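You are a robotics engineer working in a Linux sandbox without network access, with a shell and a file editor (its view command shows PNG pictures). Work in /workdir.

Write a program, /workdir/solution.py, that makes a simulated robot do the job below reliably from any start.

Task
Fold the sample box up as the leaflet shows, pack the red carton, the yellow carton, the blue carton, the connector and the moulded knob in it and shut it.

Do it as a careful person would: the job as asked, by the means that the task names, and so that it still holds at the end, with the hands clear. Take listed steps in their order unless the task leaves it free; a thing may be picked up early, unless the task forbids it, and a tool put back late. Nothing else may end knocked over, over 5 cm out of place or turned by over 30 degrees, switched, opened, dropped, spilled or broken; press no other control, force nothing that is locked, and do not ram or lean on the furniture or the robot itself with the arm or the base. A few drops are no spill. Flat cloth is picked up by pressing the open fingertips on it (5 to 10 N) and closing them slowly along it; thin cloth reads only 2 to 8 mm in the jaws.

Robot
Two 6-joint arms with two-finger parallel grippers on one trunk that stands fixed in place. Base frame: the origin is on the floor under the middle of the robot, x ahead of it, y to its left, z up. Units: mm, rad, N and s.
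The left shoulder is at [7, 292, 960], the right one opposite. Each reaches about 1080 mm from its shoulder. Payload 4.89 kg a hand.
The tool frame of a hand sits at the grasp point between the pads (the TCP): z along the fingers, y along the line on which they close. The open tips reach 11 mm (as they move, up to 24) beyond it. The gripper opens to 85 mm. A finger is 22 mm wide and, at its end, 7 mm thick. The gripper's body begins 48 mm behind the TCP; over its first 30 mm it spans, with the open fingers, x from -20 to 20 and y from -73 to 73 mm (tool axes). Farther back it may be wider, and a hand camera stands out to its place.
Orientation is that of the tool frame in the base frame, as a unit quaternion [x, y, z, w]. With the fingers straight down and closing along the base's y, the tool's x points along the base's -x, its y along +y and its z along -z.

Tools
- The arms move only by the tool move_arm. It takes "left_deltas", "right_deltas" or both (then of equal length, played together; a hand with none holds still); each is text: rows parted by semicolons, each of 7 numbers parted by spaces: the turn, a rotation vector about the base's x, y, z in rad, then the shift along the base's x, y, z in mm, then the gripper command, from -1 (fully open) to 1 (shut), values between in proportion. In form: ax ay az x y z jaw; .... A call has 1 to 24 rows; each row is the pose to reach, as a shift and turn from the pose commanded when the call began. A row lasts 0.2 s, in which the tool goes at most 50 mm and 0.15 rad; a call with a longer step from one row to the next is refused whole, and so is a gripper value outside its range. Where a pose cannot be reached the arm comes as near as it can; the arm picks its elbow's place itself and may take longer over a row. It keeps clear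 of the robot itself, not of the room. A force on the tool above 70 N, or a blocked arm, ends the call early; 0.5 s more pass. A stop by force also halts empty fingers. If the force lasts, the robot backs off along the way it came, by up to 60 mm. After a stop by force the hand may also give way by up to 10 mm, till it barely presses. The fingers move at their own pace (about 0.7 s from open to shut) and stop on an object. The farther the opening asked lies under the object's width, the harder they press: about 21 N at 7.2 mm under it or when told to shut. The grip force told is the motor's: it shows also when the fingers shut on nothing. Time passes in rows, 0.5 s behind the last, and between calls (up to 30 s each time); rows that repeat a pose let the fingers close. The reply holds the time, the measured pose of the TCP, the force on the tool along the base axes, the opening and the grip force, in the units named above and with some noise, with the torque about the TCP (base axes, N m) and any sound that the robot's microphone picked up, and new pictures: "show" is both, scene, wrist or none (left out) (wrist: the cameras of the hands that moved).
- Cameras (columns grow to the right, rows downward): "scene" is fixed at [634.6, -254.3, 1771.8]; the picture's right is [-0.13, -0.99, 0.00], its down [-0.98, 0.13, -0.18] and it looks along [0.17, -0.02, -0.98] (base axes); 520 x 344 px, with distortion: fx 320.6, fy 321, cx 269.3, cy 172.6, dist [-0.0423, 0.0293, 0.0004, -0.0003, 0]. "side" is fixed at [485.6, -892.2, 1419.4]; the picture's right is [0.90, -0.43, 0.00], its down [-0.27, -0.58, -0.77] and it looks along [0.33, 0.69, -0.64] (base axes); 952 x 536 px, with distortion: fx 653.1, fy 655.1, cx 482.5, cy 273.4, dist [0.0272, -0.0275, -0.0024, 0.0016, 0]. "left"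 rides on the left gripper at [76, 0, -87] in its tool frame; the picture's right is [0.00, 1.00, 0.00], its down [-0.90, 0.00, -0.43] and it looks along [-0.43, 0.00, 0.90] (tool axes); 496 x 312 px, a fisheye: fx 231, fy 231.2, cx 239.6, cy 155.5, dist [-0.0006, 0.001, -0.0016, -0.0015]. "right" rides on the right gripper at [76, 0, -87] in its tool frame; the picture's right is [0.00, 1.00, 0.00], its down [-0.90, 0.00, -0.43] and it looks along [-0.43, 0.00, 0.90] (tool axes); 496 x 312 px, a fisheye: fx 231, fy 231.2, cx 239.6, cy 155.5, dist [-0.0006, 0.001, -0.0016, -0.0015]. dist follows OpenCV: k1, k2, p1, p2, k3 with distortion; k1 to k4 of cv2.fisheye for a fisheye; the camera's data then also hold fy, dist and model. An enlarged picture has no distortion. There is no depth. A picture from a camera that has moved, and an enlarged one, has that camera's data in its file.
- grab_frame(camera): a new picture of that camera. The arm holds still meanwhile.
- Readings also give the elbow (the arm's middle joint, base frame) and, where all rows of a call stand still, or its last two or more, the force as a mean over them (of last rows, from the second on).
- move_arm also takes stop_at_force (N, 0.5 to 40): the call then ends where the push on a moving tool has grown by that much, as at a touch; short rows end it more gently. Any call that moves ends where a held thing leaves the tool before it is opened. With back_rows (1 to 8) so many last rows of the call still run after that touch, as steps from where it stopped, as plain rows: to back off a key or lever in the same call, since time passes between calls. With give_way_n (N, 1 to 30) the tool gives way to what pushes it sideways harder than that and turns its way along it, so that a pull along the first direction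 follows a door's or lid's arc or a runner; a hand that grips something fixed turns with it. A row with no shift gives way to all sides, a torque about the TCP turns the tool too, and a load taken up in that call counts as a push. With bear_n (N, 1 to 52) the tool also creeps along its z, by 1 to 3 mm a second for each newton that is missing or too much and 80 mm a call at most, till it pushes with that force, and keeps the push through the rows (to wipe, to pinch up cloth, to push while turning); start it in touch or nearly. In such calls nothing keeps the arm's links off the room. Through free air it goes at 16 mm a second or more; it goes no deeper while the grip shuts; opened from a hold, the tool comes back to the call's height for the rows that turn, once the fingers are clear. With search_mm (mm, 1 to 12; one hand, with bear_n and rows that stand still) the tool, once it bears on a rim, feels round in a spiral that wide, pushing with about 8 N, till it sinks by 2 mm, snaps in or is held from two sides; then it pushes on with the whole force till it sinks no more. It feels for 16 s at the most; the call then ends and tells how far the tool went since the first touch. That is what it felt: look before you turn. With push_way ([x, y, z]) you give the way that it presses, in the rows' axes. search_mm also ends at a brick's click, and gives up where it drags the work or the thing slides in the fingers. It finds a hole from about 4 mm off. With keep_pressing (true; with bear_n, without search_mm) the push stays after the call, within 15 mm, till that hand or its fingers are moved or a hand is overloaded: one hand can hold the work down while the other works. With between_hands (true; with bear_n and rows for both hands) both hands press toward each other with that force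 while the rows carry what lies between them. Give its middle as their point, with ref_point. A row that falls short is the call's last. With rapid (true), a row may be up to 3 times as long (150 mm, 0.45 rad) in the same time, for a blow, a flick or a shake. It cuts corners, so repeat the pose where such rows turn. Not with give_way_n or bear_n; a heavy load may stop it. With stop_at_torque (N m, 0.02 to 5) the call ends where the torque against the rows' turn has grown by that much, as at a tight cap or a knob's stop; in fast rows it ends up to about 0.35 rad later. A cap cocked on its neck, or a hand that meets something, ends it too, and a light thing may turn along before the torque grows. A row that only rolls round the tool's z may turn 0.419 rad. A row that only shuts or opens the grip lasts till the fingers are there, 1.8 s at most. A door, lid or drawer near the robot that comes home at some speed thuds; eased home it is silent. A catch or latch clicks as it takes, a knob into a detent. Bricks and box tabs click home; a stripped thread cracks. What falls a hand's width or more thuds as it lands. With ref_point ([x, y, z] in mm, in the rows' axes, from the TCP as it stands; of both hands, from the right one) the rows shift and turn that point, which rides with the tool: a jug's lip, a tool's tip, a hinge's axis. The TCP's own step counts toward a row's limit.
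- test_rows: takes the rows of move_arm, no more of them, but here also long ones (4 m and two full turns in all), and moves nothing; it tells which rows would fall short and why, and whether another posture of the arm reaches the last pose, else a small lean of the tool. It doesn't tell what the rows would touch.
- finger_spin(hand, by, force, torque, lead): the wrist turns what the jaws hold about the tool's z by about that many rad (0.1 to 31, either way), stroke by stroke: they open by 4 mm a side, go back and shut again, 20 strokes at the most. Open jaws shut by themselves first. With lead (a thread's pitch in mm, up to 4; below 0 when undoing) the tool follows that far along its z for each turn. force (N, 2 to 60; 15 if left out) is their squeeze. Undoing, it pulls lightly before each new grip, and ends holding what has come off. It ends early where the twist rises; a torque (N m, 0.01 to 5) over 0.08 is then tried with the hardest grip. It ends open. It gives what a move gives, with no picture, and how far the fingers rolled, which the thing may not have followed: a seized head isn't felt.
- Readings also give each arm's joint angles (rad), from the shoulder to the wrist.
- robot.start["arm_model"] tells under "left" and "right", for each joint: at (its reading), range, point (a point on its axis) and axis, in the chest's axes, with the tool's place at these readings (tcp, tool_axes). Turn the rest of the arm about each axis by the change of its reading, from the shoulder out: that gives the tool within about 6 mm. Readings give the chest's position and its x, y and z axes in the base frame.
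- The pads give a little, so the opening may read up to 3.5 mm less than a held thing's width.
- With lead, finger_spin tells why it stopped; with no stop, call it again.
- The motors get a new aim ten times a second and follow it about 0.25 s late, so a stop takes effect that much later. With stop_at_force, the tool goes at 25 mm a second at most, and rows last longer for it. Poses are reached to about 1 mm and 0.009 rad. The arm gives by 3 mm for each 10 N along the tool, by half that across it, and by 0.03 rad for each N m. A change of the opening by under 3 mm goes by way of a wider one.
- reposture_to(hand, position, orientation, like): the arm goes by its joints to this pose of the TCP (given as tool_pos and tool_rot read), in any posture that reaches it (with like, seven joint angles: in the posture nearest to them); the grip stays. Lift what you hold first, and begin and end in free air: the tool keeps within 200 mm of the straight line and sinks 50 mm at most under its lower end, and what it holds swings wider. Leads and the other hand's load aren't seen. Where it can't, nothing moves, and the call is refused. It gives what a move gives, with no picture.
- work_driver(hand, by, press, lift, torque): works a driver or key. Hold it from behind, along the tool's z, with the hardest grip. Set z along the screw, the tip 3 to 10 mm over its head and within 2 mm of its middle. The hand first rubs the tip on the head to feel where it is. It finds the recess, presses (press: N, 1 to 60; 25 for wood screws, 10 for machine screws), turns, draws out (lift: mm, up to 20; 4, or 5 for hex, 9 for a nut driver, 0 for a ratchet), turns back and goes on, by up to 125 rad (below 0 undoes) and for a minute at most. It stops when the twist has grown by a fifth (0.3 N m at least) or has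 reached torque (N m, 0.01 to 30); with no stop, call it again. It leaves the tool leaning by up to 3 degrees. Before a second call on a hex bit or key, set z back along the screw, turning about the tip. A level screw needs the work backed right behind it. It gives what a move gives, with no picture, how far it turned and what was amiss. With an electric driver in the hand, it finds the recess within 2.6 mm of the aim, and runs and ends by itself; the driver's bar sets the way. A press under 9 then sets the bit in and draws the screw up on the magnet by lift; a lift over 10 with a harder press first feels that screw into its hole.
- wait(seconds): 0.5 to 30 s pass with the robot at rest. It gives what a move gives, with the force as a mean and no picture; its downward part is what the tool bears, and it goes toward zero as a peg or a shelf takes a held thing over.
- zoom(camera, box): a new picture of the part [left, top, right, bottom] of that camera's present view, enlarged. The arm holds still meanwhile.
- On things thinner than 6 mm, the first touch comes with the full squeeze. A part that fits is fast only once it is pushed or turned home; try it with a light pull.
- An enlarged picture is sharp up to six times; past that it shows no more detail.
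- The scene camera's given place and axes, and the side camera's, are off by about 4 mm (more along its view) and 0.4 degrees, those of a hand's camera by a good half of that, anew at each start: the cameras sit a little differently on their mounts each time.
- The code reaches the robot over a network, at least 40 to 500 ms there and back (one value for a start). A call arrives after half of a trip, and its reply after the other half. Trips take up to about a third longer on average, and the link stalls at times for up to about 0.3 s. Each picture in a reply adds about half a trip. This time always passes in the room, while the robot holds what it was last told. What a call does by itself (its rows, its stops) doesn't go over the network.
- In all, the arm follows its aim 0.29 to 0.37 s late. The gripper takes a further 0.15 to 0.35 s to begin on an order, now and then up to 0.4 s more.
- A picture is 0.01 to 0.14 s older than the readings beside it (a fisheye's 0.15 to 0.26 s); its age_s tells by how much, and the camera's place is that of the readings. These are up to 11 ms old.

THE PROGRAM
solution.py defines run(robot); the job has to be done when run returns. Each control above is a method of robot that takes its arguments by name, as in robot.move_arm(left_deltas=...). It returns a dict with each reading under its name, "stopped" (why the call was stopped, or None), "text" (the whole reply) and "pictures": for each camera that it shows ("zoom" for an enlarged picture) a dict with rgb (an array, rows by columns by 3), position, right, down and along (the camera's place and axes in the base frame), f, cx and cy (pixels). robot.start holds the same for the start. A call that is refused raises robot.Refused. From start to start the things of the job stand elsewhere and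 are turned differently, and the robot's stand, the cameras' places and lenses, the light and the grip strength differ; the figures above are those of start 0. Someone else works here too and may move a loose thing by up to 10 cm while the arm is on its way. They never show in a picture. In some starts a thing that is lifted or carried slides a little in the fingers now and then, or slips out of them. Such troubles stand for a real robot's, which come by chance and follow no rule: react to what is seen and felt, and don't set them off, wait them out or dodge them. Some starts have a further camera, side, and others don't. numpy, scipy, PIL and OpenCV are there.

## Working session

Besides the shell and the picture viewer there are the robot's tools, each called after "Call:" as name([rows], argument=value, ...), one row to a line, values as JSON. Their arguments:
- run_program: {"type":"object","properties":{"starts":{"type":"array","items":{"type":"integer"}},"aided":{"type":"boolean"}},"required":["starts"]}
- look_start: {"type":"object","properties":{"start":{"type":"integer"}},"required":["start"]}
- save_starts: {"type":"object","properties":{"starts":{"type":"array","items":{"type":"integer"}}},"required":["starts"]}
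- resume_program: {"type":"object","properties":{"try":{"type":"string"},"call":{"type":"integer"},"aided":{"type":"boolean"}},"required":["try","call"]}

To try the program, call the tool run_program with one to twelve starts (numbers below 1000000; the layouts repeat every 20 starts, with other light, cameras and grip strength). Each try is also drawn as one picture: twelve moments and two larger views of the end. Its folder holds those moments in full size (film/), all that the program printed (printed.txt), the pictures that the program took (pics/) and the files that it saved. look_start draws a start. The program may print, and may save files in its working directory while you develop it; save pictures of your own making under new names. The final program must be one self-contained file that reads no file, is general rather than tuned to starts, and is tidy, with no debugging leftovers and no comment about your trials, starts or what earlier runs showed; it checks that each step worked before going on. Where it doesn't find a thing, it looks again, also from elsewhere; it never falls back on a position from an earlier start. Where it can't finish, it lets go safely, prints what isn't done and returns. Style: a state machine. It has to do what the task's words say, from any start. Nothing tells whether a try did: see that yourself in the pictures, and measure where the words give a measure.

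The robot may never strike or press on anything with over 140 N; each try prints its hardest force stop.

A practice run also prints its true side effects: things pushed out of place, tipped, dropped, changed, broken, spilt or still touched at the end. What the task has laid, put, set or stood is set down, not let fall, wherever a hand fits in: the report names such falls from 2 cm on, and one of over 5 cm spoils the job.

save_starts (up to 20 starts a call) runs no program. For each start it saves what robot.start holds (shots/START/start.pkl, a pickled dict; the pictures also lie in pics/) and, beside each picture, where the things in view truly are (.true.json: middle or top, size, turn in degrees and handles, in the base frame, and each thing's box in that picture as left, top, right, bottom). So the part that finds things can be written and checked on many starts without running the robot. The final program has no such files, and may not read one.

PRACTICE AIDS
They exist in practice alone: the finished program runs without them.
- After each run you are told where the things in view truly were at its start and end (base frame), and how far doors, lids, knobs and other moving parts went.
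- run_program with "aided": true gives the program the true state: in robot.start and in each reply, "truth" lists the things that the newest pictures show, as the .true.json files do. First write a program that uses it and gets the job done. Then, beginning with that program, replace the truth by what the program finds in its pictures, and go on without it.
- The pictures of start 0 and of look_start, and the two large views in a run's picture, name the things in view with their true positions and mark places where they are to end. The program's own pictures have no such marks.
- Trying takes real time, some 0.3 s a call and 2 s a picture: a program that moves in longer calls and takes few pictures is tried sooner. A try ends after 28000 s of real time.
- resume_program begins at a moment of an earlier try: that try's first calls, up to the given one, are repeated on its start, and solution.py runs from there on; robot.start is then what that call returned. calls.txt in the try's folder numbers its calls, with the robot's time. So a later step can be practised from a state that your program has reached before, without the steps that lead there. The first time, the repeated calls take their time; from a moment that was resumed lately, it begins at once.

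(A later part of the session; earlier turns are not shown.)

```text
truly, at the start (base frame, mm): sample box middle [735.0, -281.0, 741.0], turned -48.0 degrees; red carton middle [840.0, -471.0, 748.0], turned -70.0 degrees; sample box inside top [736.0, -279.0, 743.0], turned -48.0 degrees; yellow carton middle [671.0, -488.0, 748.0], turned -176.0 degrees; blue carton middle [934.0, -547.0, 748.0], turned 10.0 degrees; connector middle [775.0, 39.0, 748.0], turned 12.0 degrees; moulded knob middle [749.0, -26.0, 748.0], turned -133.0 degrees; sample box left back ear middle [726.0, -145.0, 741.0], turned to 0.0 degrees (shut 90.0, open 0.0); sample box inner wall middle [637.0, -369.0, 741.0], turned to 0.0 degrees (shut 90.0, open 0.0); sample box left side middle [663.0, -201.0, 741.0], turned to 0.0 degrees (shut 90.0, open 0.0); sample box wall top middle [654.0, -353.0, 741.0], turned to -0.0 degrees (shut 90.0, open 0.0); sample box left lid wing middle [794.0, -97.0, 741.0], turned to 0.0 degrees (shut 90.0, open 0.0); sample box left front ear middle [599.0, -259.0, 741.0], turned to -0.0 degrees (shut 90.0, open 0.0); sample box right front ear middle [742.0, -418.0, 741.0], turned to -0.0 degrees (shut 90.0, open 0.0); sample box front wall middle [672.0, -337.0, 741.0], turned to -0.0 degrees (shut 90.0, open 0.0); sample box back wall middle [798.0, -224.0, 741.0], turned to -0.0 degrees (shut 90.0, open 0.0)
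truly, at the end (base frame, mm): sample box middle [757.0, -172.0, 741.0], turned 89.0 degrees; red carton middle [738.0, -124.0, 751.0], turned 89.0 degrees; sample box inside top [755.0, -172.0, 743.0], turned 89.0 degrees; yellow carton middle [737.0, -173.0, 751.0], turned -91.0 degrees; blue carton middle [738.0, -223.0, 751.0], turned 89.0 degrees; connector middle [781.0, -143.0, 751.0], turned 89.0 degrees; moulded knob middle [781.0, -211.0, 751.0], turned -163.0 degrees; sample box left lid wing middle [752.0, -254.0, 767.0], turned to 88.4 degrees (shut 90.0, open 0.0); sample box right lid wing middle [753.0, -90.0, 767.0], turned to 90.9 degrees (shut 90.0, open 0.0); sample box left side middle [756.0, -258.0, 762.0], turned to 89.5 degrees (shut 90.0, open 0.0); sample box left back ear middle [695.0, -234.0, 762.0], turned to 89.3 degrees (shut 90.0, open 0.0); sample box right side middle [758.0, -85.0, 762.0], turned to 89.5 degrees (shut 90.0, open 0.0); sample box right back ear middle [697.0, -108.0, 762.0], turned to 89.3 degrees (shut 90.0, open 0.0); sample box lid middle [750.0, -172.0, 782.0], turned to 93.3 degrees (shut 90.0, open 0.0); sample box left front ear middle [817.0, -233.0, 762.0], turned to 89.5 degrees (shut 90.0, open 0.0); sample box back wall middle [692.0, -171.0, 762.0], turned to 86.9 degrees (shut 90.0, open 0.0)
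truly, parts that move: sample box left back ear turns from 90 (shut) to 0 (open) degrees: 0 at the start, -6.3 to 145.9 on the way, 89.3 at the end; sample box inner wall turns from 90 (shut) to 0 (open) degrees: 0 at the start, 0 to 123 on the way, 98.8 at the end; sample box left side turns from 90 (shut) to 0 (open) degrees: 0 at the start, -0.2 to 137.4 on the way, 89.5 at the end; sample box wall top turns from 90 (shut) to 0 (open) degrees: -0 at the start, -0 to 89.5 on the way, 80 at the end; sample box left lid wing turns from 90 (shut) to 0 (open) degrees: 0 at the start, 0 to 153.3 on the way, 88.4 at the end; sample box left front ear turns from 90 (shut) to 0 (open) degrees: -0 at the start, -6.3 to 140.6 on the way, 89.5 at the end; sample box right front ear turns from 90 (shut) to 0 (open) degrees: -0 at the start, -10.2 to 137.5 on the way, 89.5 at the end; sample box front wall turns from 90 (shut) to 0 (open) degrees: -0 at the start, -0.1 to 91.1 on the way, 89.4 at the end
The box is folded, packed and shut.

start 201: the program ran to its end; ended at 732 s after 231 calls; force stops 0; side effects: none; picture: runs/044_start201/film.png
truly, at the start (base frame, mm): sample box middle [752.0, -161.0, 741.0], turned -74.0 degrees; red carton middle [791.0, -348.0, 748.0], turned -130.0 degrees; sample box inside top [754.0, -160.0, 743.0], turned -74.0 degrees; yellow carton middle [705.0, -369.0, 748.0], turned -92.0 degrees; blue carton middle [871.0, -476.0, 748.0], turned -33.0 degrees; connector middle [639.0, 0.0, 748.0], turned -76.0 degrees; moulded knob middle [836.0, 57.0, 748.0], turned 107.0 degrees; sample box left front ear middle [639.0, -82.0, 741.0], turned to -0.0 degrees (shut 90.0, open 0.0); sample box left side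 middle [722.0, -58.0, 741.0], turned to 0.0 degrees (shut 90.0, open 0.0); sample box right front ear middle [699.0, -287.0, 741.0], turned to -0.0 degrees (shut 90.0, open 0.0); sample box inner wall middle [625.0, -197.0, 741.0], turned to 0.0 degrees (shut 90.0, open 0.0); sample box wall top middle [648.0, -191.0, 741.0], turned to -0.0 degrees (shut 90.0, open 0.0); sample box left back ear middle [803.0, -35.0, 741.0], turned to 0.0 degrees (shut 90.0, open 0.0); sample box front wall middle [671.0, -184.0, 741.0], turned to -0.0 degrees (shut 90.0, open 0.0); sample box right side middle [782.0, -264.0, 741.0], turned to 0.0 degrees (shut 90.0, open 0.0); black thumb nut middle [812.0, 314.0, 754.0], turned -180.0 degrees
truly, at the end (base frame, mm): sample box middle [758.0, -171.0, 741.0], turned 90.0 degrees; red carton middle [740.0, -122.0, 751.0], turned -90.0 degrees; sample box inside top [757.0, -171.0, 743.0], turned 90.0 degrees; yellow carton middle [740.0, -170.0, 751.0], turned -90.0 degrees; blue carton middle [740.0, -221.0, 751.0], turned 90.0 degrees; connector middle [783.0, -141.0, 751.0], turned -91.0 degrees; moulded knob middle [784.0, -212.0, 751.0], turned 77.0 degrees; sample box left lid wing middle [753.0, -252.0, 765.0], turned to 90.6 degrees (shut 90.0, open 0.0); sample box right lid wing middle [754.0, -89.0, 765.0], turned to 90.3 degrees (shut 90.0, open 0.0); sample box left side middle [758.0, -257.0, 762.0], turned to 89.7 degrees (shut 90.0, open 0.0); sample box right side middle [759.0, -84.0, 762.0], turned to 89.7 degrees (shut 90.0, open 0.0); sample box right back ear middle [698.0, -107.0, 762.0], turned to 89.3 degrees (shut 90.0, open 0.0); sample box left back ear middle [697.0, -234.0, 762.0], turned to 89.3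 degrees (shut 90.0, open 0.0); sample box lid middle [751.0, -171.0, 780.0], turned to 95.3 degrees (shut 90.0, open 0.0); sample box back wall middle [693.0, -170.0, 762.0], turned to 87.1 degrees (shut 90.0, open 0.0); sample box left front ear middle [819.0, -232.0, 762.0], turned to 89.5 degrees (shut 90.0, open 0.0)
truly, parts that move: sample box left front ear turns from 90 (shut) to 0 (open) degrees: -0 at the start, -9.5 to 139.9 on the way, 89.5 at the end; sample box left side turns from 90 (shut) to 0 (open) degrees: 0 at the start, -0.1 to 138.8 on the way, 89.7 at the end; sample box right front ear turns from 90 (shut) to 0 (open) degrees: -0 at the start, -9.1 to 139.8 on the way, 89.5 at the end; sample box inner wall turns from 90 (shut) to 0 (open) degrees: 0 at the start, 0 to 109.9 on the way, 94.7 at the end; sample box wall top turns from 90 (shut) to 0 (open) degrees: -0 at the start, -0 to 90.6 on the way, 84.3 at the end; sample box left back ear turns from 90 (shut) to 0 (open) degrees: 0 at the start, -9.5 to 143.6 on the way, 89.3 at the end; sample box front wall turns from 90 (shut) to 0 (open) degrees: -0 at the start, -0.9 to 91 on the way, 89.3 at the end; sample box right side turns from 90 (shut) to 0 (open) degrees: 0 at the start, 0 to 138.7 on the way, 89.7 at the end
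Trouble in packing the things: the blue carton is not in the jaws
The box is folded, packed and shut.

start 203: the program ran to its end; ended at 595 s after 225 calls; force stops 0; side effects: none; picture: runs/044_start203/film.png
truly, at the start (base frame, mm): sample box middle [717.0, -214.0, 741.0], turned -106.0 degrees; red carton middle [642.0, -416.0, 748.0], turned -159.0 degrees; sample box inside top [719.0, -215.0, 743.0], turned -106.0 degrees; yellow carton middle [781.0, -428.0, 748.0], turned 6.0 degrees; blue carton middle [956.0, -425.0, 748.0], turned -113.0 degrees; connector middle [716.0, 45.0, 748.0], turned -91.0 degrees; moulded knob middle [855.0, 23.0, 748.0], turned -172.0 degrees; sample box right front ear middle [605.0, -294.0, 741.0], turned to -0.0 degrees (shut 90.0, open 0.0); sample box left front ear middle [663.0, -88.0, 741.0], turned to -0.0 degrees (shut 90.0, open 0.0); sample box right side middle [689.0, -318.0, 741.0], turned to 0.0 degrees (shut 90.0, open 0.0); sample box inner wall middle [590.0, -179.0, 741.0], turned to -0.0 degrees (shut 90.0, open 0.0); sample box left side middle [746.0, -111.0, 741.0], turned to 0.0 degrees (shut 90.0, open 0.0); sample box wall top middle [613.0, -185.0, 741.0], turned to -0.0 degrees (shut 90.0, open 0.0); sample box front wall middle [636.0, -191.0, 741.0], turned to -0.0 degrees (shut 90.0, open 0.0); sample box right back ear middle [770.0, -340.0, 741.0], turned to 0.0 degrees (shut 90.0, open 0.0); black thumb nut middle [812.0, 314.0, 754.0], turned -180.0 degrees
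truly, at the end (base frame, mm): sample box middle [760.0, -171.0, 741.0], turned 89.0 degrees; red carton middle [741.0, -121.0, 751.0], turned -90.0 degrees; sample box inside top [758.0, -171.0, 743.0], turned 89.0 degrees; yellow carton middle [741.0, -170.0, 751.0], turned 90.0 degrees; blue carton middle [741.0, -220.0, 751.0], turned -91.0 degrees; connector middle [784.0, -142.0, 751.0], turned -90.0 degrees; moulded knob middle [783.0, -210.0, 751.0], turned 157.0 degrees; sample box left lid wing middle [754.0, -252.0, 765.0], turned to 91.2 degrees (shut 90.0, open 0.0); sample box right lid wing middle [756.0, -88.0, 765.0], turned to 88.1 degrees (shut 90.0, open 0.0); sample box left side middle [759.0, -257.0, 762.0], turned to 89.6 degrees (shut 90.0, open 0.0); sample box left back ear middle [698.0, -233.0, 762.0], turned to 89.7 degrees (shut 90.0, open 0.0); sample box right back ear middle [700.0, -107.0, 762.0], turned to 89.3 degrees (shut 90.0, open 0.0); sample box right side middle [761.0, -84.0, 762.0], turned to 89.6 degrees (shut 90.0, open 0.0); sample box lid middle [753.0, -171.0, 780.0], turned to 95.3 degrees (shut 90.0, open 0.0); sample box back wall middle [695.0, -170.0, 762.0], turned to 87.1 degrees (shut 90.0, open 0.0); sample box left front ear middle [820.0, -232.0, 762.0], turned to 89.5 degrees (shut 90.0, open 0.0)
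truly, parts that move: sample box right front ear turns from 90 (shut) to 0 (open) degrees: -0 at the start, -10.5 to 137.2 on the way, 89.5 at the end; sample box left front ear turns from 90 (shut) to 0 (open) degrees: -0 at the start, -8.8 to 139.1 on the way, 89.5 at the end; sample box right side turns from 90 (shut) to 0 (open) degrees: 0 at the start, -0.1 to 139.3 on the way, 89.6 at the end; sample box inner wall turns from 90 (shut) to 0 (open) degrees: -0 at the start, -0 to 122.8 on the way, 101.8 at the end; sample box left side turns from 90 (shut) to 0 (open) degrees: 0 at the start, -0.3 to 138.5 on the way, 89.6 at the end; sample box wall top turns from 90 (shut) to 0 (open) degrees: -0 at the start, -0 to 89.7 on the way, 77 at the end; sample box front wall turns from 90 (shut) to 0 (open) degrees: -0 at the start, -0.1 to 91.7 on the way, 89.5 at the end; sample box right back ear turns from 90 (shut) to 0 (open) degrees: 0 at the start, -10.5 to 140.1 on the way, 89.3 at the end
The box is folded, packed and shut.

start 204: the program ran to its end; ended at 668 s after 226 calls; force stops 0; side effects: none; picture: runs/044_start204/film.png
truly, at the start (base frame, mm): sample box middle [773.0, -259.0, 741.0], turned -107.0 degrees; red carton middle [696.0, -574.0, 748.0], turned -166.0 degrees; sample box inside top [774.0, -260.0, 743.0], turned -107.0 degrees; yellow carton middle [949.0, -558.0, 748.0], turned 15.0 degrees; blue carton middle [838.0, -489.0, 748.0], turned 67.0 degrees; connector middle [886.0, -7.0, 748.0], turned -174.0 degrees; moulded knob middle [679.0, -46.0, 748.0], turned 88.0 degrees; sample box left front ear middle [722.0, -131.0, 741.0], turned to -0.0 degrees (shut 90.0, open 0.0); sample box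 inner wall middle [647.0, -219.0, 741.0], turned to 0.0 degrees (shut 90.0, open 0.0); sample box wall top middle [669.0, -226.0, 741.0], turned to -0.0 degrees (shut 90.0, open 0.0); sample box front wall middle [692.0, -234.0, 741.0], turned to -0.0 degrees (shut 90.0, open 0.0); sample box right front ear middle [658.0, -335.0, 741.0], turned to -0.0 degrees (shut 90.0, open 0.0); sample box left side middle [805.0, -157.0, 741.0], turned to 0.0 degrees (shut 90.0, open 0.0); sample box right side middle [741.0, -361.0, 741.0], turned to 0.0 degrees (shut 90.0, open 0.0); sample box right back ear middle [821.0, -386.0, 741.0], turned to 0.0 degrees (shut 90.0, open 0.0); black thumb nut middle [812.0, 214.0, 754.0], turned -180.0 degrees
truly, at the end (base frame, mm): sample box middle [759.0, -170.0, 741.0], turned 90.0 degrees; red carton middle [740.0, -121.0, 751.0], turned -90.0 degrees; sample box inside top [757.0, -170.0, 743.0], turned 90.0 degrees; yellow carton middle [740.0, -172.0, 751.0], turned 90.0 degrees; blue carton middle [740.0, -220.0, 751.0], turned 90.0 degrees; connector middle [783.0, -142.0, 751.0], turned -90.0 degrees; moulded knob middle [784.0, -209.0, 751.0], turned 59.0 degrees; sample box right lid wing middle [754.0, -88.0, 765.0], turned to 89.5 degrees (shut 90.0, open 0.0); sample box left lid wing middle [753.0, -253.0, 765.0], turned to 87.3 degrees (shut 90.0, open 0.0); sample box right back ear middle [699.0, -106.0, 762.0], turned to 89.3 degrees (shut 90.0, open 0.0); sample box right side middle [760.0, -83.0, 762.0], turned to 89.7 degrees (shut 90.0, open 0.0); sample box left side middle [759.0, -257.0, 762.0], turned to 89.6 degrees (shut 90.0, open 0.0); sample box left back ear middle [698.0, -233.0, 762.0], turned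 to 89.3 degrees (shut 90.0, open 0.0); sample box lid middle [752.0, -170.0, 780.0], turned to 95.4 degrees (shut 90.0, open 0.0); sample box back wall middle [694.0, -169.0, 762.0], turned to 87.0 degrees (shut 90.0, open 0.0); sample box left front ear middle [820.0, -231.0, 762.0], turned to 89.5 degrees (shut 90.0, open 0.0)
truly, parts that move: sample box left front ear turns from 90 (shut) to 0 (open) degrees: -0 at the start, -10 to 142.8 on the way, 89.5 at the end; sample box inner wall turns from 90 (shut) to 0 (open) degrees: 0 at the start, 0 to 124 on the way, 98.9 at the end; sample box wall top turns from 90 (shut) to 0 (open) degrees: -0 at the start, -0 to 89.6 on the way, 79.9 at the end; sample box front wall turns from 90 (shut) to 0 (open) degrees: -0 at the start, -0.1 to 91.8 on the way, 89.4 at the end; sample box right front ear turns from 90 (shut) to 0 (open) degrees: -0 at the start, -9.3 to 137.8 on the way, 89.5 at the end; sample box left side turns from 90 (shut) to 0 (open) degrees: 0 at the start, -0.2 to 139 on the way, 89.6 at the end; sample box right side turns from 90 (shut) to 0 (open) degrees: 0 at the start, 0 to 138.7 on the way, 89.7 at the end; sample box right back ear turns from 90 (shut) to 0 (open) degrees: 0 at the start, -9.2 to 142.2 on the way, 89.3 at the end
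Trouble in raising the back wall: the box seems to have moved
The box is folded, packed and shut.

start 205: the program ran to its end; ended at 633 s after 219 calls; force stops 0; side effects: none; picture: runs/044_start205/film.png
truly, at the start (base frame, mm): sample box middle [744.0, -167.0, 741.0], turned -65.0 degrees; red carton middle [838.0, -485.0, 748.0], turned 11.0 degrees; sample box inside top [746.0, -166.0, 743.0], turned -65.0 degrees; yellow carton middle [968.0, -483.0, 748.0], turned -162.0 degrees; blue carton middle [689.0, -434.0, 748.0], turned -20.0 degrees; connector middle [722.0, 81.0, 748.0], turned 4.0 degrees; moulded knob middle [682.0, 30.0, 748.0], turned -99.0 degrees; sample box inner wall middle [624.0, -222.0, 741.0], turned to 0.0 degrees (shut 90.0, open 0.0); sample box right front ear middle [710.0, -300.0, 741.0], turned to -0.0 degrees (shut 90.0, open 0.0); sample box wall top middle [646.0, -212.0, 741.0], turned to -0.0 degrees (shut 90.0, open 0.0); sample box front wall middle [667.0, -202.0, 741.0], turned to -0.0 degrees (shut 90.0, open 0.0); sample box left front ear middle [621.0, -106.0, 741.0], turned to -0.0 degrees (shut 90.0, open 0.0); sample box left side middle [700.0, -69.0, 741.0], turned to 0.0 degrees (shut 90.0, open 0.0); sample box right side middle [789.0, -264.0, 741.0], turned to 0.0 degrees (shut 90.0, open 0.0); sample box left back ear middle [776.0, -35.0, 741.0], turned to 0.0 degrees (shut 90.0, open 0.0); sample box left lid wing middle [855.0, -9.0, 741.0], turned to 0.0 degrees (shut 90.0, open 0.0)
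truly, at the end (base frame, mm): sample box middle [759.0, -170.0, 741.0], turned 90.0 degrees; red carton middle [740.0, -122.0, 751.0], turned 88.0 degrees; sample box inside top [757.0, -170.0, 743.0], turned 90.0 degrees; yellow carton middle [739.0, -169.0, 751.0], turned -91.0 degrees; blue carton middle [739.0, -218.0, 751.0], turned 89.0 degrees; connector middle [783.0, -141.0, 751.0], turned 89.0 degrees; moulded knob middle [783.0, -210.0, 751.0], turned -130.0 degrees; sample box right lid wing middle [754.0, -88.0, 765.0], turned to 90.5 degrees (shut 90.0, open 0.0); sample box left lid wing middle [753.0, -251.0, 765.0], turned to 92.2 degrees (shut 90.0, open 0.0); sample box right back ear middle [698.0, -106.0, 762.0], turned to 89.3 degrees (shut 90.0, open 0.0); sample box left side middle [758.0, -257.0, 762.0], turned to 89.6 degrees (shut 90.0, open 0.0); sample box right side middle [760.0, -83.0, 762.0], turned to 89.6 degrees (shut 90.0, open 0.0); sample box left back ear middle [697.0, -233.0, 762.0], turned to 89.3 degrees (shut 90.0, open 0.0); sample box lid middle [752.0, -170.0, 781.0], turned to 94.8 degrees (shut 90.0, open 0.0); sample box back wall middle [694.0, -169.0, 762.0], turned to 87.0 degrees (shut 90.0, open 0.0); sample box right front ear middle [820.0, -109.0, 762.0], turned to 89.5 degrees (shut 90.0, open 0.0)
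truly, parts that move: sample box inner wall turns from 90 (shut) to 0 (open) degrees: 0 at the start, 0 to 122.7 on the way, 98.8 at the end; sample box right front ear turns from 90 (shut) to 0 (open) degrees: -0 at the start, -10.6 to 137.6 on the way, 89.5 at the end; sample box wall top turns from 90 (shut) to 0 (open) degrees: -0 at the start, -0 to 89.6 on the way, 80 at the end; sample box front wall turns from 90 (shut) to 0 (open) degrees: -0 at the start, -0.1 to 91.6 on the way, 89.4 at the end; sample box left front ear turns from 90 (shut) to 0 (open) degrees: -0 at the start, -1.4 to 138.6 on the way, 89.5 at the end; sample box left side turns from 90 (shut) to 0 (open) degrees: 0 at the start, -0.1 to 134.9 on the way, 89.6 at the end; sample box right side turns from 90 (shut) to 0 (open) degrees: 0 at the start, 0 to 139.3 on the way, 89.6 at the end; sample box left back ear turns from 90 (shut) to 0 (open) degrees: 0 at the start, -1.4 to 141.5 on the way, 89.3 at the end
The box is folded, packed and shut.

start 206: the program ran to its end; ended at 598 s after 222 calls; force stops 0; side effects: none; picture: runs/044_start206/film.png
truly, at the start (base frame, mm): sample box middle [764.0, -195.0, 741.0], turned -113.0 degrees; red carton middle [712.0, -459.0, 748.0], turned 6.0 degrees; sample box inside top [766.0, -195.0, 743.0], turned -113.0 degrees; yellow carton middle [814.0, -402.0, 748.0], turned -164.0 degrees; blue carton middle [950.0, -470.0, 748.0], turned -27.0 degrees; connector middle [730.0, 29.0, 748.0], turned 31.0 degrees; moulded knob middle [851.0, 13.0, 748.0], turned -86.0 degrees; sample box right side middle [722.0, -293.0, 741.0], turned to 0.0 degrees (shut 90.0, open 0.0); sample box right front ear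 middle [643.0, -259.0, 741.0], turned to -0.0 degrees (shut 90.0, open 0.0); sample box right back ear middle [799.0, -326.0, 741.0], turned to 0.0 degrees (shut 90.0, open 0.0); sample box left front ear middle [727.0, -62.0, 741.0], turned to -0.0 degrees (shut 90.0, open 0.0); sample box inner wall middle [642.0, -143.0, 741.0], turned to 0.0 degrees (shut 90.0, open 0.0); sample box wall top middle [664.0, -152.0, 741.0], turned to -0.0 degrees (shut 90.0, open 0.0); sample box front wall middle [686.0, -161.0, 741.0], turned to -0.0 degrees (shut 90.0, open 0.0); sample box right lid wing middle [879.0, -349.0, 741.0], turned to 0.0 degrees (shut 90.0, open 0.0); sample box left side middle [806.0, -96.0, 741.0], turned to 0.0 degrees (shut 90.0, open 0.0)
truly, at the end (base frame, mm): sample box middle [758.0, -170.0, 741.0], turned 90.0 degrees; red carton middle [737.0, -124.0, 751.0], turned 90.0 degrees; sample box inside top [756.0, -170.0, 743.0], turned 90.0 degrees; yellow carton middle [738.0, -172.0, 751.0], turned -90.0 degrees; blue carton middle [740.0, -221.0, 751.0], turned 90.0 degrees; connector middle [781.0, -142.0, 751.0], turned 90.0 degrees; moulded knob middle [783.0, -210.0, 751.0], turned -115.0 degrees; sample box right lid wing middle [753.0, -89.0, 766.0], turned to 91.5 degrees (shut 90.0, open 0.0); sample box left lid wing middle [753.0, -253.0, 766.0], turned to 88.5 degrees (shut 90.0, open 0.0); sample box right side middle [758.0, -83.0, 762.0], turned to 89.5 degrees (shut 90.0, open 0.0); sample box right back ear middle [697.0, -107.0, 762.0], turned to 89.3 degrees (shut 90.0, open 0.0); sample box left side middle [758.0, -257.0, 762.0], turned to 89.5 degrees (shut 90.0, open 0.0); sample box left back ear middle [697.0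, -233.0, 762.0], turned to 89.3 degrees (shut 90.0, open 0.0); sample box lid middle [751.0, -170.0, 781.0], turned to 94.1 degrees (shut 90.0, open 0.0); sample box back wall middle [693.0, -170.0, 762.0], turned to 86.9 degrees (shut 90.0, open 0.0); sample box right front ear middle [819.0, -109.0, 762.0], turned to 89.5 degrees (shut 90.0, open 0.0)
truly, parts that move: sample box right side turns from 90 (shut) to 0 (open) degrees: 0 at the start, -0.1 to 138.9 on the way, 89.5 at the end; sample box right front ear turns from 90 (shut) to 0 (open) degrees: -0 at the start, -9.7 to 143.4 on the way, 89.5 at the end; sample box right back ear turns from 90 (shut) to 0 (open) degrees: 0 at the start, -9.6 to 145.1 on the way, 89.3 at the end; sample box left front ear turns from 90 (shut) to 0 (open) degrees: -0 at the start, -10.9 to 138.7 on the way, 89.5 at the end; sample box inner wall turns from 90 (shut) to 0 (open) degrees: 0 at the start, 0 to 109.3 on the way, 95.3 at the end; sample box wall top turns from 90 (shut) to 0 (open) degrees: -0 at the start, -0 to 90.1 on the way, 83.7 at the end; sample box front wall turns from 90 (shut) to 0 (open) degrees: -0 at the start, -1.8 to 90.6 on the way, 89.3 at the end; sample box right lid wing turns from 90 (shut) to 0 (open) degrees: 0 at the start, 0 to 158.8 on the way, 91.5 at the end
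Trouble in packing the things: stopped in row 2 (right hand): the held thing left the tool; the commanded pose is now the measured one
The box is folded, packed and shut.

start 207: the program ran to its end; ended at 689 s after 236 calls; force stops 0; side effects: none; picture: runs/044_start207/film.png
truly, at the start (base frame, mm): sample box middle [756.0, -293.0, 741.0], turned -61.0 degrees; red carton middle [835.0, -491.0, 748.0], turned -43.0 degrees; sample box inside top [758.0, -292.0, 743.0], turned -61.0 degrees; yellow carton middle [653.0, -489.0, 748.0], turned -42.0 degrees; blue carton middle [896.0, -422.0, 748.0], turned 158.0 degrees; connector middle [829.0, 10.0, 748.0], turned 12.0 degrees; moulded knob middle [869.0, -42.0, 748.0], turned 153.0 degrees; sample box inner wall middle [641.0, -357.0, 741.0], turned to 0.0 degrees (shut 90.0, open 0.0); sample box wall top middle [661.0, -345.0, 741.0], turned to -0.0 degrees (shut 90.0, open 0.0); sample box left side middle [705.0, -199.0, 741.0], turned to 0.0 degrees (shut 90.0, open 0.0); sample box front wall middle [682.0, -334.0, 741.0], turned to -0.0 degrees (shut 90.0, open 0.0); sample box left front ear middle [629.0, -241.0, 741.0], turned to -0.0 degrees (shut 90.0, open 0.0); sample box left back ear middle [778.0, -158.0, 741.0], turned to 0.0 degrees (shut 90.0, open 0.0); sample box right front ear middle [733.0, -428.0, 741.0], turned to -0.0 degrees (shut 90.0, open 0.0); sample box left lid wing middle [855.0, -127.0, 741.0], turned to 0.0 degrees (shut 90.0, open 0.0)
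truly, at the end (base frame, mm): sample box middle [756.0, -170.0, 741.0], turned 89.0 degrees; red carton middle [740.0, -121.0, 751.0], turned 89.0 degrees; sample box inside top [755.0, -170.0, 743.0], turned 89.0 degrees; yellow carton middle [736.0, -170.0, 751.0], turned 89.0 degrees; blue carton middle [736.0, -220.0, 751.0], turned -91.0 degrees; connector middle [781.0, -143.0, 751.0], turned 89.0 degrees; moulded knob middle [780.0, -211.0, 751.0], turned 115.0 degrees; sample box left lid wing middle [751.0, -251.0, 764.0], turned to 91.3 degrees (shut 90.0, open 0.0); sample box right lid wing middle [753.0, -87.0, 764.0], turned to 88.1 degrees (shut 90.0, open 0.0); sample box left side middle [755.0, -256.0, 762.0], turned to 89.7 degrees (shut 90.0, open 0.0); sample box left back ear middle [695.0, -232.0, 762.0], turned to 91.0 degrees (shut 90.0, open 0.0); sample box right side middle [758.0, -83.0, 762.0], turned to 89.6 degrees (shut 90.0, open 0.0); sample box right back ear middle [697.0, -106.0, 762.0], turned to 89.4 degrees (shut 90.0, open 0.0); sample box lid middle [750.0, -170.0, 779.0], turned to 94.9 degrees (shut 90.0, open 0.0); sample box back wall middle [692.0, -169.0, 762.0], turned to 88.3 degrees (shut 90.0, open 0.0); sample box left front ear middle [816.0, -232.0, 762.0], turned to 89.5 degrees (shut 90.0, open 0.0)
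truly, parts that move: sample box inner wall turns from 90 (shut) to 0 (open) degrees: 0 at the start, 0 to 109.6 on the way, 95.7 at the end; sample box wall top turns from 90 (shut) to 0 (open) degrees: -0 at the start, -0 to 89.8 on the way, 83.2 at the end; sample box left side turns from 90 (shut) to 0 (open) degrees: 0 at the start, -0.3 to 138.6 on the way, 89.7 at the end; sample box front wall turns from 90 (shut) to 0 (open) degrees: -0 at the start, -0.1 to 91.4 on the way, 89.3 at the end; sample box left front ear turns from 90 (shut) to 0 (open) degrees: -0 at the start, -9 to 141.7 on the way, 89.5 at the end; sample box left back ear turns from 90 (shut) to 0 (open) degrees: 0 at the start, -9 to 146.8 on the way, 91 at the end; sample box right front ear turns from 90 (shut) to 0 (open) degrees: -0 at the start, -11.5 to 139.4 on the way, 89.5 at the end; sample box left lid wing turns from 90 (shut) to 0 (open) degrees: 0 at the start, 0 to 158.9 on the way, 91.3 at the end
Trouble in raising the back wall: the box seems to have moved
Trouble in packing the things: the blue carton is not in the jaws
The box is folded, packed and shut.

start 209: the program ran to its end; ended at 665 s after 240 calls; force stops 0; side effects: none; picture: runs/044_start209/film.png
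truly, at the start (base frame, mm): sample box middle [809.0, -278.0, 741.0], turned -86.0 degrees; red carton middle [885.0, -552.0, 748.0], turned -89.0 degrees; sample box inside top [811.0, -278.0, 743.0], turned -86.0 degrees; yellow carton middle [793.0, -528.0, 748.0], turned 176.0 degrees; blue carton middle [865.0, -454.0, 748.0], turned 109.0 degrees; connector middle [1034.0, -114.0, 748.0], turned 61.0 degrees; moulded knob middle [836.0, 54.0, 748.0], turned -164.0 degrees; sample box inner wall middle [677.0, -288.0, 741.0], turned to 0.0 degrees (shut 90.0, open 0.0); sample box right front ear middle [731.0, -391.0, 741.0], turned to -0.0 degrees (shut 90.0, open 0.0); sample box left front ear middle [715.0, -178.0, 741.0], turned to -0.0 degrees (shut 90.0, open 0.0); sample box wall top middle [701.0, -287.0, 741.0], turned to -0.0 degrees (shut 90.0, open 0.0); sample box front wall middle [724.0, -285.0, 741.0], turned to -0.0 degrees (shut 90.0, open 0.0); black thumb nut middle [862.0, 264.0, 754.0], turned -180.0 degrees; sample box left side middle [801.0, -171.0, 741.0], turned to 0.0 degrees (shut 90.0, open 0.0); spacer sleeve middle [913.0, 214.0, 756.0], turned -90.0 degrees; black thumb nut middle [862.0, 326.0, 754.0], turned -180.0 degrees
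truly, at the end (base frame, mm): sample box middle [759.0, -170.0, 741.0], turned 89.0 degrees; red carton middle [741.0, -120.0, 751.0], turned 88.0 degrees; sample box inside top [757.0, -170.0, 743.0], turned 89.0 degrees; yellow carton middle [740.0, -169.0, 751.0], turned -91.0 degrees; blue carton middle [737.0, -221.0, 751.0], turned -91.0 degrees; connector middle [784.0, -143.0, 751.0], turned 89.0 degrees; moulded knob middle [782.0, -210.0, 751.0], turned 160.0 degrees; sample box right lid wing middle [755.0, -87.0, 765.0], turned to 88.6 degrees (shut 90.0, open 0.0); sample box left lid wing middle [752.0, -252.0, 765.0], turned to 88.2 degrees (shut 90.0, open 0.0); sample box right back ear middle [699.0, -105.0, 762.0], turned to 89.3 degrees (shut 90.0, open 0.0); sample box left side middle [757.0, -256.0, 762.0], turned to 89.5 degrees (shut 90.0, open 0.0); sample box right side middle [761.0, -83.0, 762.0], turned to 89.5 degrees (shut 90.0, open 0.0); sample box left back ear middle [697.0, -232.0, 762.0], turned to 89.3 degrees (shut 90.0, open 0.0); sample box lid middle [752.0, -170.0, 780.0], turned to 94.9 degrees (shut 90.0, open 0.0); sample box back wall middle [694.0, -169.0, 762.0], turned to 87.0 degrees (shut 90.0, open 0.0); sample box left front ear middle [819.0, -232.0, 762.0], turned to 89.5 degrees (shut 90.0, open 0.0)
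truly, parts that move: sample box inner wall turns from 90 (shut) to 0 (open) degrees: 0 at the start, 0 to 109.9 on the way, 94.9 at the end; sample box right front ear turns from 90 (shut) to 0 (open) degrees: -0 at the start, -9.4 to 141.2 on the way, 89.5 at the end; sample box left front ear turns from 90 (shut) to 0 (open) degrees: -0 at the start, -9.1 to 140.4 on the way, 89.5 at the end; sample box wall top turns from 90 (shut) to 0 (open) degrees: -0 at the start, -0 to 91.4 on the way, 84 at the end; sample box front wall turns from 90 (shut) to 0 (open) degrees: -0 at the start, -0.1 to 91.4 on the way, 89.3 at the end; sample box left side turns from 90 (shut) to 0 (open) degrees: 0 at the start, -0.3 to 138.6 on the way, 89.5 at the end; sample box right side turns from 90 (shut) to 0 (open) degrees: 0 at the start, -0.2 to 138.8 on the way, 89.5 at the end; sample box back wall turns from 90 (shut) to 0 (open) degrees: -0 at the start, -0.2 to 90.6 on the way, 87 at the end
Trouble in packing the things: the moulded knob has moved
The box is folded, packed and shut.

start 210: the program ran to its end; ended at 634 s after 232 calls; force stops 0; side effects: none; picture: runs/044_start210/film.png
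truly, at the start (base frame, mm): sample box middle [816.0, -285.0, 741.0], turned -72.0 degrees; red carton middle [767.0, -501.0, 748.0], turned -78.0 degrees; sample box inside top [818.0, -285.0, 743.0], turned -72.0 degrees; yellow carton middle [926.0, -453.0, 748.0], turned -95.0 degrees; blue carton middle [1041.0, -446.0, 748.0], turned 142.0 degrees; connector middle [771.0, -110.0, 748.0], turned 84.0 degrees; moulded knob middle [901.0, 16.0, 748.0], turned -141.0 degrees; sample box right front ear middle [767.0, -414.0, 741.0], turned to -0.0 degrees (shut 90.0, open 0.0); sample box inner wall middle [691.0, -326.0, 741.0], turned to 0.0 degrees (shut 90.0, open 0.0); sample box left front ear middle [701.0, -210.0, 741.0], turned to -0.0 degrees (shut 90.0, open 0.0); black thumb nut middle [862.0, 264.0, 754.0], turned -180.0 degrees; sample box left side middle [783.0, -184.0, 741.0], turned to 0.0 degrees (shut 90.0, open 0.0); sample box wall top middle [713.0, -319.0, 741.0], turned to -0.0 degrees (shut 90.0, open 0.0); spacer sleeve middle [913.0, 214.0, 756.0], turned -90.0 degrees; sample box front wall middle [736.0, -312.0, 741.0], turned to -0.0 degrees (shut 90.0, open 0.0); sample box left back ear middle [863.0, -158.0, 741.0], turned to 0.0 degrees (shut 90.0, open 0.0)
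truly, at the end (base frame, mm): sample box middle [763.0, -145.0, 741.0], turned 89.0 degrees; red carton middle [744.0, -97.0, 751.0], turned 88.0 degrees; sample box inside top [761.0, -145.0, 743.0], turned 89.0 degrees; yellow carton middle [743.0, -146.0, 751.0], turned -91.0 degrees; blue carton middle [743.0, -196.0, 751.0], turned -91.0 degrees; connector middle [787.0, -117.0, 751.0], turned 89.0 degrees; moulded knob middle [782.0, -185.0, 751.0], turned -172.0 degrees; sample box right lid wing middle [760.0, -63.0, 767.0], turned to 87.2 degrees (shut 90.0, open 0.0); sample box left lid wing middle [756.0, -228.0, 767.0], turned to 88.6 degrees (shut 90.0, open 0.0); sample box right back ear middle [703.0, -81.0, 762.0], turned to 89.3 degrees (shut 90.0, open 0.0); sample box right side middle [764.0, -59.0, 762.0], turned to 89.4 degrees (shut 90.0, open 0.0); sample box left side middle [761.0, -232.0, 762.0], turned to 89.4 degrees (shut 90.0, open 0.0); sample box left back ear middle [701.0, -208.0, 762.0], turned to 89.3 degrees (shut 90.0, open 0.0); sample box lid middle [756.0, -145.0, 782.0], turned to 93.5 degrees (shut 90.0, open 0.0); sample box back wall middle [698.0, -144.0, 762.0], turned to 86.9 degrees (shut 90.0, open 0.0); sample box right front ear middle [825.0, -86.0, 762.0], turned to 89.5 degrees (shut 90.0, open 0.0)
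truly, parts that move: sample box right front ear turns from 90 (shut) to 0 (open) degrees: -0 at the start, -3.2 to 143.9 on the way, 89.5 at the end; sample box inner wall turns from 90 (shut) to 0 (open) degrees: 0 at the start, 0 to 122.1 on the way, 97.5 at the end; sample box left front ear turns from 90 (shut) to 0 (open) degrees: -0 at the start, -7.4 to 139.3 on the way, 89.5 at the end; sample box left side turns from 90 (shut) to 0 (open) degrees: 0 at the start, -0.2 to 137.8 on the way, 89.4 at the end; sample box wall top turns from 90 (shut) to 0 (open) degrees: -0 at the start, -0 to 89.8 on the way, 81.3 at the end; sample box front wall turns from 90 (shut) to 0 (open) degrees: -0 at the start, -0.1 to 91.7 on the way, 89.3 at the end; sample box left back ear turns from 90 (shut) to 0 (open) degrees: 0 at the start, -7.4 to 142.1 on the way, 89.3 at the end; sample box back wall turns from 90 (shut) to 0 (open) degrees: -0 at the start, -0.4 to 90.6 on the way, 86.9 at the end
The box is folded, packed and shut.

start 217: the program ran to its end; ended at 670 s after 232 calls; force stops 0; side effects: none; picture: runs/044_start217/film.png
truly, at the start (base frame, mm): sample box middle [779.0, -195.0, 741.0], turned -98.0 degrees; red carton middle [966.0, -483.0, 748.0], turned 134.0 degrees; sample box inside top [781.0, -195.0, 743.0], turned -98.0 degrees; yellow carton middle [852.0, -369.0, 748.0], turned 16.0 degrees; blue carton middle [634.0, -397.0, 748.0], turned -112.0 degrees; connector middle [927.0, -50.0, 748.0], turned 100.0 degrees; moulded knob middle [857.0, -13.0, 748.0], turned -24.0 degrees; sample box left front ear middle [708.0, -77.0, 741.0], turned to -0.0 degrees (shut 90.0, open 0.0); sample box right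 front ear middle [679.0, -289.0, 741.0], turned to -0.0 degrees (shut 90.0, open 0.0); sample box inner wall middle [648.0, -176.0, 741.0], turned to 0.0 degrees (shut 90.0, open 0.0); sample box wall top middle [672.0, -180.0, 741.0], turned to -0.0 degrees (shut 90.0, open 0.0); sample box front wall middle [695.0, -183.0, 741.0], turned to -0.0 degrees (shut 90.0, open 0.0); sample box left side middle [794.0, -88.0, 741.0], turned to 0.0 degrees (shut 90.0, open 0.0); sample box right side middle [764.0, -301.0, 741.0], turned to 0.0 degrees (shut 90.0, open 0.0); sample box left back ear middle [877.0, -100.0, 741.0], turned to 0.0 degrees (shut 90.0, open 0.0)
truly, at the end (base frame, mm): sample box middle [756.0, -170.0, 741.0], turned 90.0 degrees; red carton middle [737.0, -120.0, 751.0], turned -90.0 degrees; sample box inside top [754.0, -170.0, 743.0], turned 90.0 degrees; yellow carton middle [736.0, -169.0, 751.0], turned 90.0 degrees; blue carton middle [736.0, -219.0, 751.0], turned -90.0 degrees; connector middle [782.0, -140.0, 751.0], turned 89.0 degrees; moulded knob middle [780.0, -210.0, 751.0], turned -54.0 degrees; sample box left lid wing middle [750.0, -252.0, 766.0], turned to 88.2 degrees (shut 90.0, open 0.0); sample box right lid wing middle [751.0, -87.0, 766.0], turned to 88.5 degrees (shut 90.0, open 0.0); sample box left side middle [755.0, -257.0, 762.0], turned to 89.5 degrees (shut 90.0, open 0.0); sample box right side middle [756.0, -83.0, 762.0], turned to 89.5 degrees (shut 90.0, open 0.0); sample box right back ear middle [695.0, -106.0, 762.0], turned to 89.3 degrees (shut 90.0, open 0.0); sample box left back ear middle [694.0, -233.0, 762.0], turned to 89.3 degrees (shut 90.0, open 0.0); sample box lid middle [749.0, -170.0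, 781.0], turned to 94.5 degrees (shut 90.0, open 0.0); sample box left front ear middle [816.0, -231.0, 762.0], turned to 89.5 degrees (shut 90.0, open 0.0); sample box back wall middle [691.0, -169.0, 762.0], turned to 87.0 degrees (shut 90.0, open 0.0)
truly, parts that move: sample box left front ear turns from 90 (shut) to 0 (open) degrees: -0 at the start, -8.6 to 145.8 on the way, 89.5 at the end; sample box right front ear turns from 90 (shut) to 0 (open) degrees: -0 at the start, -8.4 to 139.3 on the way, 89.5 at the end; sample box inner wall turns from 90 (shut) to 0 (open) degrees: 0 at the start, 0 to 124 on the way, 99.3 at the end; sample box wall top turns from 90 (shut) to 0 (open) degrees: -0 at the start, -0 to 89.7 on the way, 79.6 at the end; sample box front wall turns from 90 (shut) to 0 (open) degrees: -0 at the start, -1.7 to 91.8 on the way, 89.4 at the end; sample box left side turns from 90 (shut) to 0 (open) degrees: 0 at the start, -0.2 to 138.4 on the way, 89.5 at the end; sample box right side turns from 90 (shut) to 0 (open) degrees: 0 at the start, 0 to 138.3 on the way, 89.5 at the end; sample box left back ear turns from 90 (shut) to 0 (open) degrees: 0 at the start, -8.6 to 145.3 on the way, 89.3 at the end
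Trouble in packing the things: stopped in row 8 (right hand): the held thing left the tool; the commanded pose is now the measured one
The box is folded, packed and shut.
```

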